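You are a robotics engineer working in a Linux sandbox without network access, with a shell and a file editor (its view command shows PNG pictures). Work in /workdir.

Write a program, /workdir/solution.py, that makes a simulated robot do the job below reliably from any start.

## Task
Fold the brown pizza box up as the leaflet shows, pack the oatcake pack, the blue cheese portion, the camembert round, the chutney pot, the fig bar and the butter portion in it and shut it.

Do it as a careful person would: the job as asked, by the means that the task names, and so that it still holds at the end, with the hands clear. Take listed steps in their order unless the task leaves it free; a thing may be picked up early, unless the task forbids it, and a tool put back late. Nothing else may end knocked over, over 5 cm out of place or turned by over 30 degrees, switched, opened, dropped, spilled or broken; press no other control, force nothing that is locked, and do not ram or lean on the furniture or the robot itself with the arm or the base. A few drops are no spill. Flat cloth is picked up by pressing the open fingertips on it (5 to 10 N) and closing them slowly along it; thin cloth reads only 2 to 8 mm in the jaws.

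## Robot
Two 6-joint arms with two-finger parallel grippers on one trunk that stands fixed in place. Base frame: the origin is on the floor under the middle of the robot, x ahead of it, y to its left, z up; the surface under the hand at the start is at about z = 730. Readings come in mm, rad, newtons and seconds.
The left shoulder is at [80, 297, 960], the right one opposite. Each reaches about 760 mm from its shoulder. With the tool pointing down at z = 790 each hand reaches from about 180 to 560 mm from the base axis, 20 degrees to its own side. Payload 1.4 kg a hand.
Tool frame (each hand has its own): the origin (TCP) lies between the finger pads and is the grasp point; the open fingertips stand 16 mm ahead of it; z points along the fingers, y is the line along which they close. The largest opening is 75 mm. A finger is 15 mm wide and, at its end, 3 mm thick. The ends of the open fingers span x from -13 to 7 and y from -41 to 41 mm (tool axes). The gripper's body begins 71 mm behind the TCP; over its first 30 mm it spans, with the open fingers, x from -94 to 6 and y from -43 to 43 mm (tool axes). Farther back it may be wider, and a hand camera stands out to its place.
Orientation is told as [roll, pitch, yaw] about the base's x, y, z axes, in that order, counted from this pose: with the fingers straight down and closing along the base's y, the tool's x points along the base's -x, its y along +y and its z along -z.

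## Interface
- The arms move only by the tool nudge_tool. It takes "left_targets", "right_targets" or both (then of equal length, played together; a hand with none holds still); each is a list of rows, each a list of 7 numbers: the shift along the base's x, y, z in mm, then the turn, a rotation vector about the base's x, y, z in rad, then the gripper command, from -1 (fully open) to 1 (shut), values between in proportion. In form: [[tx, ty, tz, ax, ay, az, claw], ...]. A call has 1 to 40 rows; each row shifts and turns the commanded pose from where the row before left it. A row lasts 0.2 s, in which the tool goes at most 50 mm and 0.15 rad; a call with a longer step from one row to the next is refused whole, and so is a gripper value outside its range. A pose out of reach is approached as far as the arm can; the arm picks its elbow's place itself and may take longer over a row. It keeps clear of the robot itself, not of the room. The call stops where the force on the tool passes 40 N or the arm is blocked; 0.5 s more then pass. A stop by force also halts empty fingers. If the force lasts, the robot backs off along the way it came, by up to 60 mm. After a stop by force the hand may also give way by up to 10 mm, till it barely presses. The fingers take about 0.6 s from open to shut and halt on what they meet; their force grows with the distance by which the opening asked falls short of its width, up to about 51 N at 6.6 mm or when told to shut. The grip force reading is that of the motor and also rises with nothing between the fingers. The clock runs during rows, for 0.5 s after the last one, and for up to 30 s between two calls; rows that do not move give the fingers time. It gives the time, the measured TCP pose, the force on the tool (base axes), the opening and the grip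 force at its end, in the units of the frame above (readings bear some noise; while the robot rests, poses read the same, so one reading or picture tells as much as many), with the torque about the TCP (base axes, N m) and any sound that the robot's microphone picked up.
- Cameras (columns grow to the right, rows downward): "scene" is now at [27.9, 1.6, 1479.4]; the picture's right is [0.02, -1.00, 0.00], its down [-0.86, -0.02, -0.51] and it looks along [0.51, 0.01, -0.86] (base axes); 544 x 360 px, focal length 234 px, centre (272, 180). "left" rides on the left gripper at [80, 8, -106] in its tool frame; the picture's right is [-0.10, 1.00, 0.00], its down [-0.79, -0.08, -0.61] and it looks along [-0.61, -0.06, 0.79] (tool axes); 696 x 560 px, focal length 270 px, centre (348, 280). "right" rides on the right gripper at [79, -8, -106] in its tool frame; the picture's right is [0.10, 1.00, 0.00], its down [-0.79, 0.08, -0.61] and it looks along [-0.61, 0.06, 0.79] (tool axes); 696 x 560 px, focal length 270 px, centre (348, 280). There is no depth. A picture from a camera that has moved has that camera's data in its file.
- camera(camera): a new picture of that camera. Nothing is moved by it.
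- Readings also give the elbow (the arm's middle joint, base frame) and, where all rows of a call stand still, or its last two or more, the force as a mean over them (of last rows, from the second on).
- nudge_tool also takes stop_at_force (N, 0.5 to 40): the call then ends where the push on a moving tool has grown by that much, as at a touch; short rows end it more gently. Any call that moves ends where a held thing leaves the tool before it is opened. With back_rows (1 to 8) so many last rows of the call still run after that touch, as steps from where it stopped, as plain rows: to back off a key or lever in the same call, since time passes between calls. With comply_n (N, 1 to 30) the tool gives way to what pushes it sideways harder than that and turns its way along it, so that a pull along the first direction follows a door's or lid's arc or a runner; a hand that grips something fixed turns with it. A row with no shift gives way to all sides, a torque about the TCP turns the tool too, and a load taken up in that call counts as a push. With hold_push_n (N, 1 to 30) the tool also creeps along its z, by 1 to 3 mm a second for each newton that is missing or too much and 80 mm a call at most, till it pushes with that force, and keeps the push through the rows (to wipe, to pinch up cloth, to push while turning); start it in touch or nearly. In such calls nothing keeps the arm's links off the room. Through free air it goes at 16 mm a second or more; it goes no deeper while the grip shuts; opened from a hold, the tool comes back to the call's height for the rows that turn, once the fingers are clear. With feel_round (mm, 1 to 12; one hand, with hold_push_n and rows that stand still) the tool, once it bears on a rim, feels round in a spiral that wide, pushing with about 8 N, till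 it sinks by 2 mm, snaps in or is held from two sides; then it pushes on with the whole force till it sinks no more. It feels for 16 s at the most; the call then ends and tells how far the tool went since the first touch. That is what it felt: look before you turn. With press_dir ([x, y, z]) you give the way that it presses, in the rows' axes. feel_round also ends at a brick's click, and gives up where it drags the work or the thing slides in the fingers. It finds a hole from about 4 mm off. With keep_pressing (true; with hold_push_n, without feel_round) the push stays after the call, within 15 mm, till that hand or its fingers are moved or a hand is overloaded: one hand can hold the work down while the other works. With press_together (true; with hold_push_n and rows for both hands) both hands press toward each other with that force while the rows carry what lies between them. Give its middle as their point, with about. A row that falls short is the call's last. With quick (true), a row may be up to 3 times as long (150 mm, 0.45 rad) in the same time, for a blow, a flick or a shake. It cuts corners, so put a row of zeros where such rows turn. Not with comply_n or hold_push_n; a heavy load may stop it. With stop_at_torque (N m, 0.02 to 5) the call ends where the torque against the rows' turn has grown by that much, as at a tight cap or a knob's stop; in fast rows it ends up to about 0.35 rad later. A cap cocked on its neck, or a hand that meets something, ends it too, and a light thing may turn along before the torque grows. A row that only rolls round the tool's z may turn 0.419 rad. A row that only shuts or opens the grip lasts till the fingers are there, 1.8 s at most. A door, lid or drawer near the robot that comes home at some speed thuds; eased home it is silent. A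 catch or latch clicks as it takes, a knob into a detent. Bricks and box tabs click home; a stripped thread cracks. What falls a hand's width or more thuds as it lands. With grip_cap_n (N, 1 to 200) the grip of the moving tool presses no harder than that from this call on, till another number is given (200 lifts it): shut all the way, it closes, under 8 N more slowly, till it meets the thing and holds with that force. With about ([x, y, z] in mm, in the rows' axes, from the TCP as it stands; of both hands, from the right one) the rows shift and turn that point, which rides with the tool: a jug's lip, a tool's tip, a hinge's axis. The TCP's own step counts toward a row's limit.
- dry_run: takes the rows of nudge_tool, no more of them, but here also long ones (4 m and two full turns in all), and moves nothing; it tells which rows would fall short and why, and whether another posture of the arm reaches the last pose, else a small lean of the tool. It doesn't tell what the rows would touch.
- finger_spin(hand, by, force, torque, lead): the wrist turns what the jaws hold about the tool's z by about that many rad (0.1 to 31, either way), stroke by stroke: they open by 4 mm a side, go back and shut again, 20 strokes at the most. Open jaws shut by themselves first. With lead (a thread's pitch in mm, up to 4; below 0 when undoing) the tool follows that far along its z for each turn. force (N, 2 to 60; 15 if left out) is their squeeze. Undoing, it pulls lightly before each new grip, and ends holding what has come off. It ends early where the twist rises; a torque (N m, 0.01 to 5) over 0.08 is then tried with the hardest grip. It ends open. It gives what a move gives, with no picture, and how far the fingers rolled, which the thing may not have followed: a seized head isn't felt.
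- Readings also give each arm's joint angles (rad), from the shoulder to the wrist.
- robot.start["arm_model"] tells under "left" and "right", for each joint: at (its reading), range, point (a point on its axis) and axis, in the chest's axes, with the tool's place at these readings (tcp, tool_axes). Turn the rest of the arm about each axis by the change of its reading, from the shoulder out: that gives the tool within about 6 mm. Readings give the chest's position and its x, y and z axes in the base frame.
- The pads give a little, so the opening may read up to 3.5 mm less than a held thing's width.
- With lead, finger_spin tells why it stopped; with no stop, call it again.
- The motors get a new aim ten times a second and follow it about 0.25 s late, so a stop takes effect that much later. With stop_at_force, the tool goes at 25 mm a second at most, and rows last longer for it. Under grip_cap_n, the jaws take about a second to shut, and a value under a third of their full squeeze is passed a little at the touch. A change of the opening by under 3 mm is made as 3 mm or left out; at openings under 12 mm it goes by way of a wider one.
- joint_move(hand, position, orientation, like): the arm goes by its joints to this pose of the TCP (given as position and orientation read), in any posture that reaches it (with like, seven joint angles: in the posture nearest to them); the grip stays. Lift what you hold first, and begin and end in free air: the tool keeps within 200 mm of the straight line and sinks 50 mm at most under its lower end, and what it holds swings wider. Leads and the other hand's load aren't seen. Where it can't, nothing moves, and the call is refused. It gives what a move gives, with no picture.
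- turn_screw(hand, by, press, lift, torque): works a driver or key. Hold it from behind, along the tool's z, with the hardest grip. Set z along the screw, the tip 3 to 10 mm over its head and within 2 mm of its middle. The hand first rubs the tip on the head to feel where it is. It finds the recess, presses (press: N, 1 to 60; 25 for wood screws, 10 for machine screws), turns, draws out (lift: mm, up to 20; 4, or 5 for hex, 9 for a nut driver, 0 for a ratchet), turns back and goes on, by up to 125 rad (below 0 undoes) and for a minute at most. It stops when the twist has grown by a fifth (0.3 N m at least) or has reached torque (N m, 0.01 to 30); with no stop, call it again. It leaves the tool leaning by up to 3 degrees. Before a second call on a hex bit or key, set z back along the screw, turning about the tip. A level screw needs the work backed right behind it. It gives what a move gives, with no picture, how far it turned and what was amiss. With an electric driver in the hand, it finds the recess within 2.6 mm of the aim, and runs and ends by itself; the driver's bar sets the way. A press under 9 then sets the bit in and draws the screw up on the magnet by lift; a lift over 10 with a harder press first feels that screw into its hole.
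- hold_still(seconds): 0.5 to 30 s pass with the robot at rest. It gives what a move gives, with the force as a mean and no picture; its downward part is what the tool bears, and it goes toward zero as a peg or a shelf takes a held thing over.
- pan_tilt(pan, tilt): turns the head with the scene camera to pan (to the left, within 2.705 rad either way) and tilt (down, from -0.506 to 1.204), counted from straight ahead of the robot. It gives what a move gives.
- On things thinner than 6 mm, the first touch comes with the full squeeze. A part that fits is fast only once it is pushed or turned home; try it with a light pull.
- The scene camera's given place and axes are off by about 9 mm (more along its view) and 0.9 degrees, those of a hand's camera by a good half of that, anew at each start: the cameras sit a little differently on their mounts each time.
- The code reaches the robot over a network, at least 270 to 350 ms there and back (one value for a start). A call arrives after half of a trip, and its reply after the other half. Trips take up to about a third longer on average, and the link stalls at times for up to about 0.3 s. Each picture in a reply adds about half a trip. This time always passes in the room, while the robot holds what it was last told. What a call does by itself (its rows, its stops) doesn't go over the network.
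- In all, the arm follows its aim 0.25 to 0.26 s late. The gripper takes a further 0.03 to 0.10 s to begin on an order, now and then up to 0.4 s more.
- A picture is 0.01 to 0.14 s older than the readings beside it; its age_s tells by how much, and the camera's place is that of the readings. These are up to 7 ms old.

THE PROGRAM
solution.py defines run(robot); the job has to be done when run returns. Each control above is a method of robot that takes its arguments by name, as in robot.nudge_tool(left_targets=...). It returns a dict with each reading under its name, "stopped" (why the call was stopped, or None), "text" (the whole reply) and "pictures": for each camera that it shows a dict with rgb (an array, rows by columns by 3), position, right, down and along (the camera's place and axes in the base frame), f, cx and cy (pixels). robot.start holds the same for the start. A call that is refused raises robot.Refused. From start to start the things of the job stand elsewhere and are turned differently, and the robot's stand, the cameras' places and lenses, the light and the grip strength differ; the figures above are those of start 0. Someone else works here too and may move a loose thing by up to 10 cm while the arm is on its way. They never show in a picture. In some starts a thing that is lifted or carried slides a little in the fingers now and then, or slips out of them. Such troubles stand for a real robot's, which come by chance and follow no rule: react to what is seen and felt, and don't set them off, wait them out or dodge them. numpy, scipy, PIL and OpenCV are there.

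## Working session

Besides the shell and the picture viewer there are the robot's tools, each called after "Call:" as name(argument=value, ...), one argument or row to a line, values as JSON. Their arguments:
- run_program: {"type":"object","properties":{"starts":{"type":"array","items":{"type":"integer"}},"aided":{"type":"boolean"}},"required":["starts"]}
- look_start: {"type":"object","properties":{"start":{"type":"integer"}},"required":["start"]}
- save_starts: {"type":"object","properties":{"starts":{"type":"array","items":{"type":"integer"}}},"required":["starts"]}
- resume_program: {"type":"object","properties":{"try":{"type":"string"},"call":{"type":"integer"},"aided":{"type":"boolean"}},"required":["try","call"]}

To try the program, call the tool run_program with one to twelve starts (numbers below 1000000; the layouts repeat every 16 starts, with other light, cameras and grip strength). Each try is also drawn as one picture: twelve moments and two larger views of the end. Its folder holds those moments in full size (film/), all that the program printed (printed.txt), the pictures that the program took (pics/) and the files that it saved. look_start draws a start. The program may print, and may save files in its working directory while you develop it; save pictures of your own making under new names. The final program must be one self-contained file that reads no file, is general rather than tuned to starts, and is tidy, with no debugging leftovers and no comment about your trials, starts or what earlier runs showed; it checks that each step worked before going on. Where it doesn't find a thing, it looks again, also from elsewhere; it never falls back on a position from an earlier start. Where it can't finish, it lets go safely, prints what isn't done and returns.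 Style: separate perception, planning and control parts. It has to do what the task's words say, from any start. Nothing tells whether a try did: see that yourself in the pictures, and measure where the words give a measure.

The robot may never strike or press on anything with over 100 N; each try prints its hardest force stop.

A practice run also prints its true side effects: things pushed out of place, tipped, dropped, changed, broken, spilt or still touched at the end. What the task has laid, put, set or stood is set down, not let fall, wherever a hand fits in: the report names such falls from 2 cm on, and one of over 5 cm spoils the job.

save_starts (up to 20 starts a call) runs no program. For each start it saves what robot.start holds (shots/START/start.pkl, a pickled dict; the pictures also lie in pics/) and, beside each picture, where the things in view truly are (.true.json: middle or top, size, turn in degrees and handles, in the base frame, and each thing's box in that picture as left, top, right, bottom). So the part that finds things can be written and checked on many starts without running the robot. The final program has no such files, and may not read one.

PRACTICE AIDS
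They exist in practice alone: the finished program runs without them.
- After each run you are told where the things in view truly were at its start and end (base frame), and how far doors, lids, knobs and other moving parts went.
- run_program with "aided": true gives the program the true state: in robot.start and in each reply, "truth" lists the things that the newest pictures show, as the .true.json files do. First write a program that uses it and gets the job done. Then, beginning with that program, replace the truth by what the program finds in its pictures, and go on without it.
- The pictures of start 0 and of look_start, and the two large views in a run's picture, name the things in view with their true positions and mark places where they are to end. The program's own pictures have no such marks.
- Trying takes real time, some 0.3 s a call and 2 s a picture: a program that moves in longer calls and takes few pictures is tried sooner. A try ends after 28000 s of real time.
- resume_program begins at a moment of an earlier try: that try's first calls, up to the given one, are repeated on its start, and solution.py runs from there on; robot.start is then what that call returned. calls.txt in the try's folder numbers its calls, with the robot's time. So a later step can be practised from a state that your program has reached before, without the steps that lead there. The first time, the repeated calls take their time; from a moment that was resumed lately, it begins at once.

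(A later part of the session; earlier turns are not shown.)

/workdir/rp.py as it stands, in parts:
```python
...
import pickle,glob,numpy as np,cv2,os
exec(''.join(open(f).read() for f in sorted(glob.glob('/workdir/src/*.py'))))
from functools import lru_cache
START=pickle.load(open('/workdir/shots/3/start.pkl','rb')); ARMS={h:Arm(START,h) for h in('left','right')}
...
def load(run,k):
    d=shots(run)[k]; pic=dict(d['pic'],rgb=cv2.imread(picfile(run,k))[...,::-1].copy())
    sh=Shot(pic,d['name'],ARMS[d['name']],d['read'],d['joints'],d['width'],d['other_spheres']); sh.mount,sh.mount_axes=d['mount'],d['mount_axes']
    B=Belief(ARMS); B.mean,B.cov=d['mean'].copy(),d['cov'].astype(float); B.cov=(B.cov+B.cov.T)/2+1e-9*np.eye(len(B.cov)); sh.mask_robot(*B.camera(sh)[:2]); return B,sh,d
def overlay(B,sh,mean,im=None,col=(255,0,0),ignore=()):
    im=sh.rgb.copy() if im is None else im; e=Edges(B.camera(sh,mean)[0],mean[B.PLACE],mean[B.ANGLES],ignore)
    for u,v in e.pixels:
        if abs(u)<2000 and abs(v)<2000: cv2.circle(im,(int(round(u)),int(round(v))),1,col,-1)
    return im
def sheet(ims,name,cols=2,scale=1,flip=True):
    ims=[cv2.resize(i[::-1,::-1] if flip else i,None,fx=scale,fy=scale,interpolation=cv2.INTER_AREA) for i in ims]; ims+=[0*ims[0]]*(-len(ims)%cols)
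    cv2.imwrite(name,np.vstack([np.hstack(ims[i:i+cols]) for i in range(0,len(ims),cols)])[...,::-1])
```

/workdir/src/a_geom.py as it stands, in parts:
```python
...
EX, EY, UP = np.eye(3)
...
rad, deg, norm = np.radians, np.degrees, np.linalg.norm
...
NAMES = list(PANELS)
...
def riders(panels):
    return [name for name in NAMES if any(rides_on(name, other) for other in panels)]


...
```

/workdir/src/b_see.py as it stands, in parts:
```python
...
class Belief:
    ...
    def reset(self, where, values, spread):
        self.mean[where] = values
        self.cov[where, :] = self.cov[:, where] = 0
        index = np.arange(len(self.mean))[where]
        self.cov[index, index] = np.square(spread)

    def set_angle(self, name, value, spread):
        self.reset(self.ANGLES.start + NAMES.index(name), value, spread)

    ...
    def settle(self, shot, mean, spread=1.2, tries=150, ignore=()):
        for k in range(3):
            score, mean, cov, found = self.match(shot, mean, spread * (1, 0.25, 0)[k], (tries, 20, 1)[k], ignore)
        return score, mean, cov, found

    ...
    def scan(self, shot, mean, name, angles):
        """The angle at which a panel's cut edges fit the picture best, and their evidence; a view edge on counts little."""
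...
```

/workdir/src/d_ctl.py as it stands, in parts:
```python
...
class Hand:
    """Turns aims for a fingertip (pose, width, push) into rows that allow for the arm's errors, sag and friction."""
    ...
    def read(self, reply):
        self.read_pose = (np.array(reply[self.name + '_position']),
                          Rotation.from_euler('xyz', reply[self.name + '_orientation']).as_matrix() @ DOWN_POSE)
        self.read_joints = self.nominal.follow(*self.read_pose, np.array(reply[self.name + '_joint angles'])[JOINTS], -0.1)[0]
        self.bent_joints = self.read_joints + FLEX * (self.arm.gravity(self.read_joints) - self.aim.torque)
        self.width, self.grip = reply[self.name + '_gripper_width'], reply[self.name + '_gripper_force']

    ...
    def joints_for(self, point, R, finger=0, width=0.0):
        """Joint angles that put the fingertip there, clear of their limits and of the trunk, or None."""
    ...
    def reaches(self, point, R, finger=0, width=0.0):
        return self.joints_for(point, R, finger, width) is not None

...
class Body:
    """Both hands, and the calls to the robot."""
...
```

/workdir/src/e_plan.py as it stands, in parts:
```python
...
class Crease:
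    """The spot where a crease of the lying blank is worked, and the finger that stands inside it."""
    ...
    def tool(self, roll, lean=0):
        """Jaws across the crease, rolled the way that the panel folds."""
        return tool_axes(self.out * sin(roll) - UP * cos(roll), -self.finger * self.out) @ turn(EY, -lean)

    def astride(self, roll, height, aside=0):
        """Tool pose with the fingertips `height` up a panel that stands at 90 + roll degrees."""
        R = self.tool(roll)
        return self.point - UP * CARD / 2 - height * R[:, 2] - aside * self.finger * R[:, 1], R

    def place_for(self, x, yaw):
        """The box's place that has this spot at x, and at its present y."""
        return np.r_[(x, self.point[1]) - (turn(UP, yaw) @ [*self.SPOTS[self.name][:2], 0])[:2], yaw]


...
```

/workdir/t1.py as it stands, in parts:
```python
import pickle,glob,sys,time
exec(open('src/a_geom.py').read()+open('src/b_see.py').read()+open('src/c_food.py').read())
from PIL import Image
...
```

```bash
cd /workdir; grep -h " site" runs/061_*/log.txt | awk '{print $2,$3,$4}' | paste -sd'|'; cat > t15.py <<'E'
from rp import *
h=Hand('right',START)
def topof(c,height=15):
    return max([r for r in range(20,70) if all(h.reaches(*c.astride(q,height)) for q in (22,(22+r)/2,r+1))],default=0)
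for by in (-90,-130,-170,-210,-230):
  for yaw in (0,-5,-10,-15):
    out=[]
    for cx in (312,326,350):
        c=Crease('near wing',np.array([400.,by,0])); 
        pl=np.array([0,by,yaw],float); pl[0]=cx-Crease('near wing',pl).point[0]; c=Crease('near wing',pl)
        p=c.point-18*c.out
        ok=all(h.reaches(p+z*UP,c.tool(r),c.finger,70) for z,r in((67,-4),(0,-4),(0,24),(72,0)))
        t=max([r for r in range(20,54,2) if h.reaches(c.point,c.tool(r+1),c.finger,45)],default=0)
        q=h.joints_for(p,c.tool(-4),c.finger,70)
        out.append(f'{cx}:{int(ok)}/{t}/J6={0 if q is None else deg(q[5]):.0f}')
    w=[]
    for x,wy in((238,-3),(238,-10),(238,-16),(258,-10),(258,-16)):
        w.append(topof(Crease('near wing',c.place_for(x,wy))))
    print(by,yaw,*out,'work',w,'cy %.0f'%c.point[1])
E
python3 t15.py
```

```text
292 639 56|240 584 -59|342 725 124|240 560 68|338 650 78|194 543 54|338 692 -10|338 675 34|292 623 52|242 602 -53|242 538 -66|268 555 66
-90 0 312:1/50/J6=-91 326:1/48/J6=-91 350:1/44/J6=-91 work [61, 60, 59, 56, 56] cy -347
-90 -5 312:1/50/J6=-83 326:1/48/J6=-83 350:1/44/J6=-83 work [61, 60, 60, 56, 56] cy -338
-90 -10 312:1/50/J6=-75 326:1/48/J6=-75 350:1/44/J6=-76 work [61, 60, 60, 56, 56] cy -328
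-90 -15 312:1/50/J6=-67 326:1/48/J6=-67 350:1/44/J6=-68 work [61, 60, 60, 57, 57] cy -315
-130 0 312:1/50/J6=-101 326:1/48/J6=-100 350:1/44/J6=-99 work [60, 59, 58, 55, 54] cy -387
-130 -5 312:1/50/J6=-93 326:1/48/J6=-93 350:1/44/J6=-92 work [60, 59, 58, 55, 55] cy -378
-130 -10 312:1/50/J6=-85 326:1/46/J6=-84 350:1/44/J6=-84 work [60, 59, 59, 56, 55] cy -368
-130 -15 312:1/50/J6=-76 326:1/46/J6=-76 350:1/44/J6=-76 work [61, 60, 59, 56, 55] cy -355
-170 0 312:1/50/J6=-110 326:1/48/J6=-109 350:1/44/J6=-108 work [59, 57, 56, 53, 52] cy -427
-170 -5 312:1/48/J6=-103 326:1/46/J6=-102 350:1/42/J6=-100 work [59, 57, 56, 54, 53] cy -418
-170 -10 312:1/48/J6=-94 326:1/46/J6=-94 350:1/42/J6=-92 work [60, 58, 57, 54, 53] cy -408
-170 -15 312:1/48/J6=-86 326:1/46/J6=-85 350:1/42/J6=-84 work [60, 58, 57, 55, 54] cy -395
-210 0 312:0/48/J6=0 326:0/46/J6=0 350:1/42/J6=-115 work [57, 55, 53, 51, 50] cy -467
-210 -5 312:1/48/J6=-111 326:1/46/J6=-110 350:1/42/J6=-108 work [58, 55, 54, 52, 50] cy -458
-210 -10 312:1/46/J6=-103 326:1/44/J6=-102 350:1/40/J6=-100 work [58, 56, 54, 52, 51] cy -448
-210 -15 312:1/46/J6=-95 326:1/44/J6=-94 350:1/40/J6=-92 work [59, 57, 55, 53, 52] cy -435
-230 0 312:0/48/J6=0 326:0/46/J6=0 350:0/42/J6=0 work [56, 53, 52, 50, 48] cy -487
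-230 -5 312:1/46/J6=-115 326:1/44/J6=-114 350:1/40/J6=-111 work [57, 54, 52, 51, 49] cy -478
-230 -10 312:1/46/J6=-107 326:1/44/J6=-106 350:1/40/J6=-104 work [57, 55, 53, 51, 50] cy -468
-230 -15 312:1/46/J6=-99 326:1/44/J6=-98 350:1/40/J6=-96 work [58, 55, 54, 52, 50] cy -455
```

```bash
cd /workdir; cat > t16.py <<'E'
from rp import *
import time
ims=[]
for run,k in (('061_start68',81),('061_start68',80),('061_start68',82),('061_start68',77),('061_start65',78),('061_start65',79),('061_start65',77),('061_start69',76),('061_start65',52)):
    B,sh,d=load(run,k); B.reset(B.PLACE,d['box']+[-4,0,0],(5,5,1.5))
    B.set_angle('back',88,2); B.set_angle('lid',91,2)
    a=B.settle(sh,B.mean); b=B.settle(sh,B.mean,ignore=riders(['back']))
    t=time.time(); best=[]
    for back in range(45,91,9):
        m=b[1].copy(); m[B.ANGLES.start+NAMES.index('back')]=back
        best.append((B.scan(sh,m,'lid',np.arange(30,76,2.5))[::-1],back))
    print(run,k,d['name'],'true',round(d['A']['back']),round(d['A']['lid']),'shut %.0f/%.2f open %.0f/%.2f'%(a[0],a[3],b[0],b[3]),max(best),round(time.time()-t,1))
    ims.append(overlay(B,sh,a[1]))
sheet(ims,'v/a.png',cols=3,scale=0.6)
E
python3 t16.py
```

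```text
061_start68 81 right true 87 92 shut 112/0.87 open 57/0.69 ((np.float64(4.088388115167618), np.float64(60.0)), 81) 0.3
061_start68 80 left true 87 92 shut 16/0.71 open 1/0.47 ((np.float64(6.490830659866333), np.float64(75.0)), 90) 0.4
061_start68 82 left true 87 92 shut 19/0.83 open 5/0.54 ((np.float64(6.490830659866333), np.float64(75.0)), 90) 0.4
061_start68 77 left true 86 53 shut 27/0.97 open 24/0.86 ((np.float64(5.692751049995422), np.float64(70.0)), 90) 0.4
061_start65 78 right true 51 46 shut 59/0.78 open 12/0.52 ((np.float64(16.665753946831288), np.float64(55.0)), 45) 0.3
061_start65 79 right true 51 46 shut 43/0.62 open 37/0.63 ((np.float64(10.714916648313238), np.float64(75.0)), 90) 0.3
061_start65 77 left true 90 55 shut 3/0.52 open 10/0.63 ((np.float64(4.7048938274383545), np.float64(75.0)), 90) 0.4
061_start69 76 left true 90 61 shut 35/0.73 open 43/0.73 ((np.float64(10.73064349591732), np.float64(75.0)), 90) 0.4
061_start65 52 right true -2 -8 shut 60/0.73 open 54/0.84 ((np.float64(3.2167455926537514), np.float64(75.0)), 90) 0.3
```

View /workdir/v/a.png

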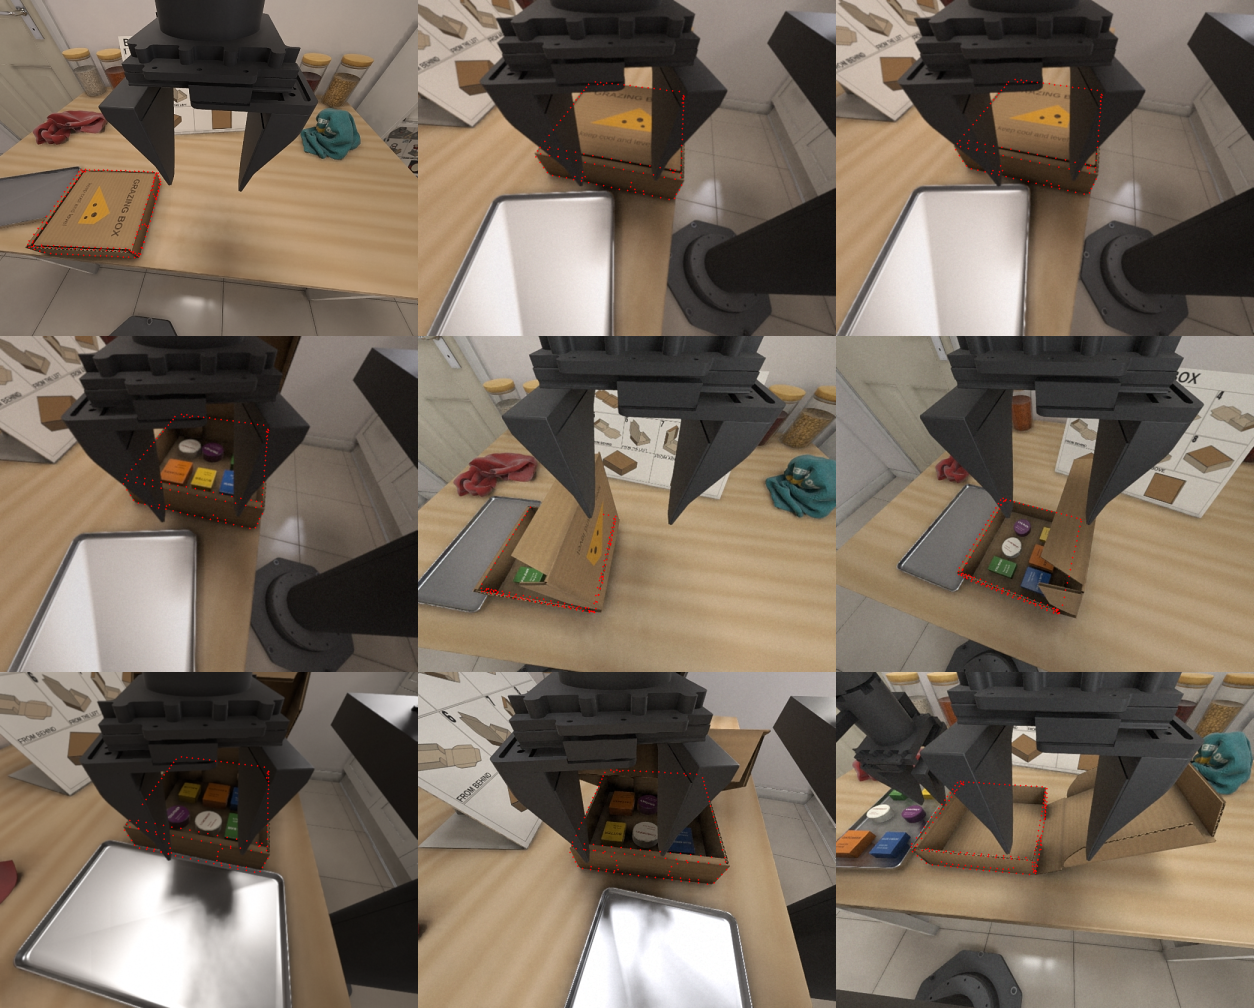

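```bash
cd /workdir
cat > /tmp/ed.py <<'E'
import re
def sub(path,a,b,count=1):
    s=open(path).read(); assert s.count(a)>=1,(path,a[:60]); assert count!=1 or s.count(a)==1,('many',a[:60]); open(path,'w').write(s.replace(a,b))
def between(path,a,b,new):
    s=open(path).read(); i=s.index(a); j=len(s) if b is None else s.index(b,i+1); open(path,'w').write(s[:i]+new+s[j:])
G,S,F,C,P,K=['/workdir/src/'+n for n in('a_geom.py','b_see.py','c_food.py','d_ctl.py','e_plan.py','f_pack.py')]
E
cat src/c_food.py; sed -n 1,30p src/a_geom.py; cat fake2.py | head -120
```

```text
def table_edge(views):
    """The x of the table's front edge, from (shot, camera) pairs: the longest straight break along y."""
    xs, ys = np.arange(190, 420, 2.0), np.arange(-620, 200, 5.0)
    grid = np.stack([*np.meshgrid(xs, ys, indexing='ij'), np.full((len(xs), len(ys)), TABLE)], -1)
    votes, counts = 0, 0
    for shot, camera in views:
        pixels, depth = camera.project(grid)
        colours = gaussian_filter1d(lookup(shot.colours, pixels), 2, axis=1)
        seen = (lookup(shot.clear, pixels) > 0.5) & (depth > 50)
        wood = np.median(colours[-25:][seen[-25:]], 0) if seen[-25:].any() else 0
        strange = np.minimum(norm(colours - wood, axis=2), 1.0)
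        rise = np.roll(strange, 2, 0) - np.roll(strange, -2, 0)
        plain = 1 - uniform_filter1d(strange, 15, axis=0, origin=-7)
        seen &= np.roll(seen, 2, 0) & np.roll(seen, -2, 0)
        votes += (np.clip(rise / 0.15, 0, 1) * plain * seen).sum(1)
        counts += seen.sum(1)
    share = (votes / (counts + 30))[2:-2]
    return xs[2:-2][share.argmax()] if share.max() > 0.2 else xs[0]


class Food:
    """A food as a prism of one colour. Its place is x, y and the heading of its long side."""

    def __init__(self, name, length, width, height, hue, hue_spread, saturation):
        self.name, self.length, self.width, self.height = name, length, width, height
        self.hue, self.hue_spread, self.saturation = hue, hue_spread, saturation
        self.round = length == width
        self.place, self.floor = None, TABLE + 4
        if self.round:
            angles = np.arange(24) * 15
            self.normals = np.c_[cos(angles), sin(angles)]
            self.outline = self.normals * width / 2
        else:
            sides = [(1, 0), (0, 1), (-1, 0), (0, -1)]
            self.normals = np.repeat(sides, 6, 0)
            along = np.tile(np.linspace(-0.85, 0.85, 6), 4)[:, None]
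            self.outline = (self.normals + along * self.normals[:, ::-1]) * [length / 2, width / 2]

    @staticmethod
    def spread(places, vectors):
        c, s = cos(places[:, 2:]), sin(places[:, 2:])
        return np.stack([c * vectors[:, 0] - s * vectors[:, 1], s * vectors[:, 0] + c * vectors[:, 1]], -1)

    def colour_map(self, shot):
        hue, saturation, value = cv2.split(shot.hsv)
        low, high = self.saturation
        fits = np.exp(-(((hue - self.hue + 180) % 360 - 180) / self.hue_spread) ** 4)
        fits *= np.clip((saturation - low) / 0.08 + 1, 0, 1) * np.clip((high - saturation) / 0.08 + 1, 0, 1)
        return (fits * np.clip(value / (0.15 if low else 0.25) - 0.8, 0, 1)).astype('f4')

    def fit(self, shot, camera, places, colour, gap):
        """How well the silhouette (judged `gap` mm to either side) and the colour fit at each place."""
        normals, outline = self.spread(places, self.normals), places[:, None, :2] + self.spread(places, self.outline)
        facing = ((camera.position[:2] - outline) * normals).sum(2) > 0

        def pixels(outward, height):
            return camera.project(np.concatenate([outline + outward * normals, np.full_like(outline[..., :1], height)], 2))[0]

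        total, count, top = 0, 0, self.floor + self.height
        for height, weight in ((top, 1 - 0.4 * facing), (self.floor, 0.6 * facing)):
            inner, outer, beyond = (pixels(k * gap, height) for k in (-1, 1, 3))
            a, b, c = (lookup(shot.colours, p) for p in (inner, outer, beyond))
            contrast = np.maximum(norm(a - b, axis=2) - 0.4 * norm(b - c, axis=2), 0)
            weight = weight * (lookup(shot.clear, inner) > 0.5)
            total, count = total + (contrast / (contrast + 0.08) * weight).sum(1), count + weight.sum(1)
        inside = pixels(-5, top)
        seen = lookup(shot.clear, inside) > 0.5
        coloured = (lookup(colour, inside) * seen).sum(1) / np.maximum(seen.sum(1), 1)
        return total / np.maximum(count, 22) * np.minimum(1.4 * coloured, 0.7 + 0.3 * coloured)

    def seek(self, shot, camera, spots):
        """Look for the food around the given spots; gives its best place and the quality of the fit."""
        colour = self.colour_map(shot)
        pixels = camera.project(np.c_[spots, np.full(len(spots), self.floor + self.height)])[0]
        spots = spots[lookup(cv2.blur(colour * shot.clear, (9, 9)), pixels) > 0.3]
        if not len(spots):
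            return None, 0.0
        places = np.array([(*spot, yaw) for spot in spots for yaw in ([0] if self.round else range(0, 180, 20))])
        scores = np.concatenate([self.fit(shot, camera, part, colour, 4) for part in np.array_split(places, len(places) // 20000 + 1)])
        steps, results = np.array(list(np.ndindex(5, 5, 5))) - 2.0, []
        for _ in range(5):
            place = places[scores.argmax()]
            scores = np.where((abs(places - place) < (15, 15, 30)).all(1), 0, scores)
            for size, gap in ((2, 3), (1, 2), (0.5, 1.5)):
                trials = place + steps * size * [1, 1, 0 if self.round else 2.5]
                fits = self.fit(shot, camera, trials, colour, gap)
                place = np.average(trials, 0, np.exp(60 * (fits - fits.max())))
            results.append((place, fits.max()))
        return max(results, key=lambda r: r[1])


def foods():
    return [Food('oatcake pack', 54, 44, 18, 24, 10, (0.25, 1)), Food('blue cheese portion', 52, 40, 17, 218, 30, (0.12, 1)),
            Food('camembert round', 44, 44, 18, 40, 60, (0, 0.28)), Food('chutney pot', 42, 42, 18, 312, 35, (0.15, 1)),
            Food('fig bar', 55, 30, 17, 105, 30, (0.2, 1)), Food('butter portion', 42, 34, 16, 47, 9, (0.45, 1))]
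"""Fold the pizza box, pack the six foods in it and shut it.

Parts: geometry (arms and box), perception (pictures to estimates), control (estimates to rows for
the arms) and planning (the leaflet's steps, each one checked before the next).
Units are mm, N and degrees, except for joint angles and rotation vectors (rad).
"""
import copy
import re
from contextlib import suppress
from types import SimpleNamespace

import cv2
import numpy as np
from scipy.ndimage import gaussian_filter1d, uniform_filter1d
from scipy.optimize import linear_sum_assignment
from scipy.spatial.transform import Rotation

# ====================================================================================== geometry

TABLE = 730.0
EX, EY, UP = np.eye(3)
DOWN_POSE = np.diag([-1.0, 1.0, -1.0])
JOINTS = [0, 1, 3, 4, 5, 6]
rad, deg, norm = np.radians, np.degrees, np.linalg.norm


def sin(angle):
    return np.sin(rad(angle))


"""kinematic stand-in: happy path of the plan, flags unreachable poses, near collisions"""
import sys,os,pickle,numpy as np
sys.path.insert(0,'/workdir'); from lay import truth
G={}; exec(compile(open('/workdir/solution.py').read(),'solution.py','exec'),G); globals().update({k:v for k,v in G.items() if not k.startswith('__')})
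EDGE={i:342 for i in(0,2,4,6,7,12,14,15,8)}
AIM={}; KEEP=[]; CUR=dict(left=None,right=None); _add=Hand.add_row
def add_row(h,q,lead=1.0): _add(h,q,lead); AIM[id(h.rows[-1])]=q; KEEP.append(h.rows[-1])
Hand.add_row=add_row
class Fake:
    class Refused(Exception): pass
    def __init__(s,i):
        s.start=pickle.load(open(f'/workdir/shots/{i}/start.pkl','rb')); s.r={k:v for k,v in s.start.items() if k!='pictures'}; s.A={h:Arm(s.start,h) for h in('left','right')}
        s.p={h:np.array(s.r[h+'_position']) for h in s.A}; s.R={h:Rotation.from_euler('xyz',s.r[h+'_orientation']).as_matrix()@DOWN_POSE for h in s.A}; s.q={h:np.array(s.r[h+'_joint angles'])[JOINTS] for h in s.A}; s.t=0; s.said=set()
    def flag(s,k,*a):
        if (k,G['D'].n) not in s.said: s.said.add((k,G['D'].n)); G['D'].log('  !!',k,G['D'].n,*a)
    def nudge_tool(s,left_targets=None,right_targets=None,**kw):
        R={h:r for h,r in(('left',left_targets),('right',right_targets)) if r}; n=len(next(iter(R.values()))); assert 1<=n<=40 and all(len(r)==n for r in R.values()); H={h.name:h for h in G['D'].bench.body.hands}
        for k in range(n):
            for h,rows in R.items():
                r=rows[k]; assert norm(r[:3])<=50 and norm(r[3:6])<=.15 and abs(r[6])<=1
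                s.p[h]=s.p[h]+r[:3]; s.R[h]=spin(r[3:6])@s.R[h]; s.q[h],e=s.A[h].follow(s.p[h],s.R[h],s.q[h]); s.r[h+'_gripper_width']=(1-r[6])*37.5
                if e>4: s.flag('SHORT',h,round(e))
                S=s.A[h].spheres(s.q[h],40)[12:]; g=(np.hypot(np.maximum(S[:,0]-135,0),np.maximum(abs(S[:,2]-845)-45,0))-S[:,3]).min()
                if g<16: s.flag('PLATE',h,round(g))
            for h in R: CUR[h]=AIM.get(id(R[h][k]),CUR[h])
            g=clearance(*[H[h].arm.spheres(CUR[h],s.r[h+'_gripper_width']) for h in s.A]) if all(v is not None for v in CUR.values()) else 99
            if g<12: s.flag('ARMGAP',round(g))
        for h in R:
            p,Rr=s.A[h].pose(H[h].aim.plain-H[h].aim.torque/STIFFNESS)
            s.r[h+'_position']=list(p); s.r[h+'_orientation']=list(Rotation.from_matrix(Rr@DOWN_POSE).as_euler('xyz')); s.r[h+'_joint angles']=list(np.insert(s.q[h],2,0))
            if H[h].aim.squeeze: s.r[h+'_gripper_width']=H[h].aim.width
        s.t+=n*.2+.85; s.r['time_s']=s.t
        return dict(s.r,stopped=None,**({'heard':'click, click'} if kw.get('grip_cap_n')==12 else {}))
    def hold_still(s,seconds): s.t+=seconds+.3; s.r['time_s']=s.t; return dict(s.r,stopped=None)
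    def joint_move(s,**k): return s.hold_still(1)
    def camera(s,camera): s.t+=.5; return dict(pictures=s.start['pictures'])
i=int(sys.argv[1]); T=truth(i); b=T['brown pizza box']
def find(B,*a):
    if not G['D'].bench.located: B.reset(B.PLACE,[*b['centre'][:2],b['yaw']%360-180],(2,2,1))
    return True
def track(B,shot,unknown=None,doubtful=()):
    if unknown and 'inner' in unknown: B.set_angle('inner',B.angle('inner'),1)
    if unknown and 'lid' in unknown: B.set_angle('lid',max(B.angle('lid'),81),1)
    return True
def seek(f,shot,camera,spots):
    p=f.place if f in G['D'].packer.packed else np.r_[T[f.name]['centre'][:2],T[f.name]['yaw']+90]
    return p,float(norm(spots-p[:2],axis=1).min()<8)
Belief.find,Belief.track,Food.seek=find,track,seek; Shot.mask_robot=lambda *a:0; G['table_edge']=lambda v:EDGE.get(i,242)
os.makedirs(f'/tmp/fake/start{i}',exist_ok=True); os.chdir(f'/tmp/fake/start{i}'); G['run'](Fake(i))
```

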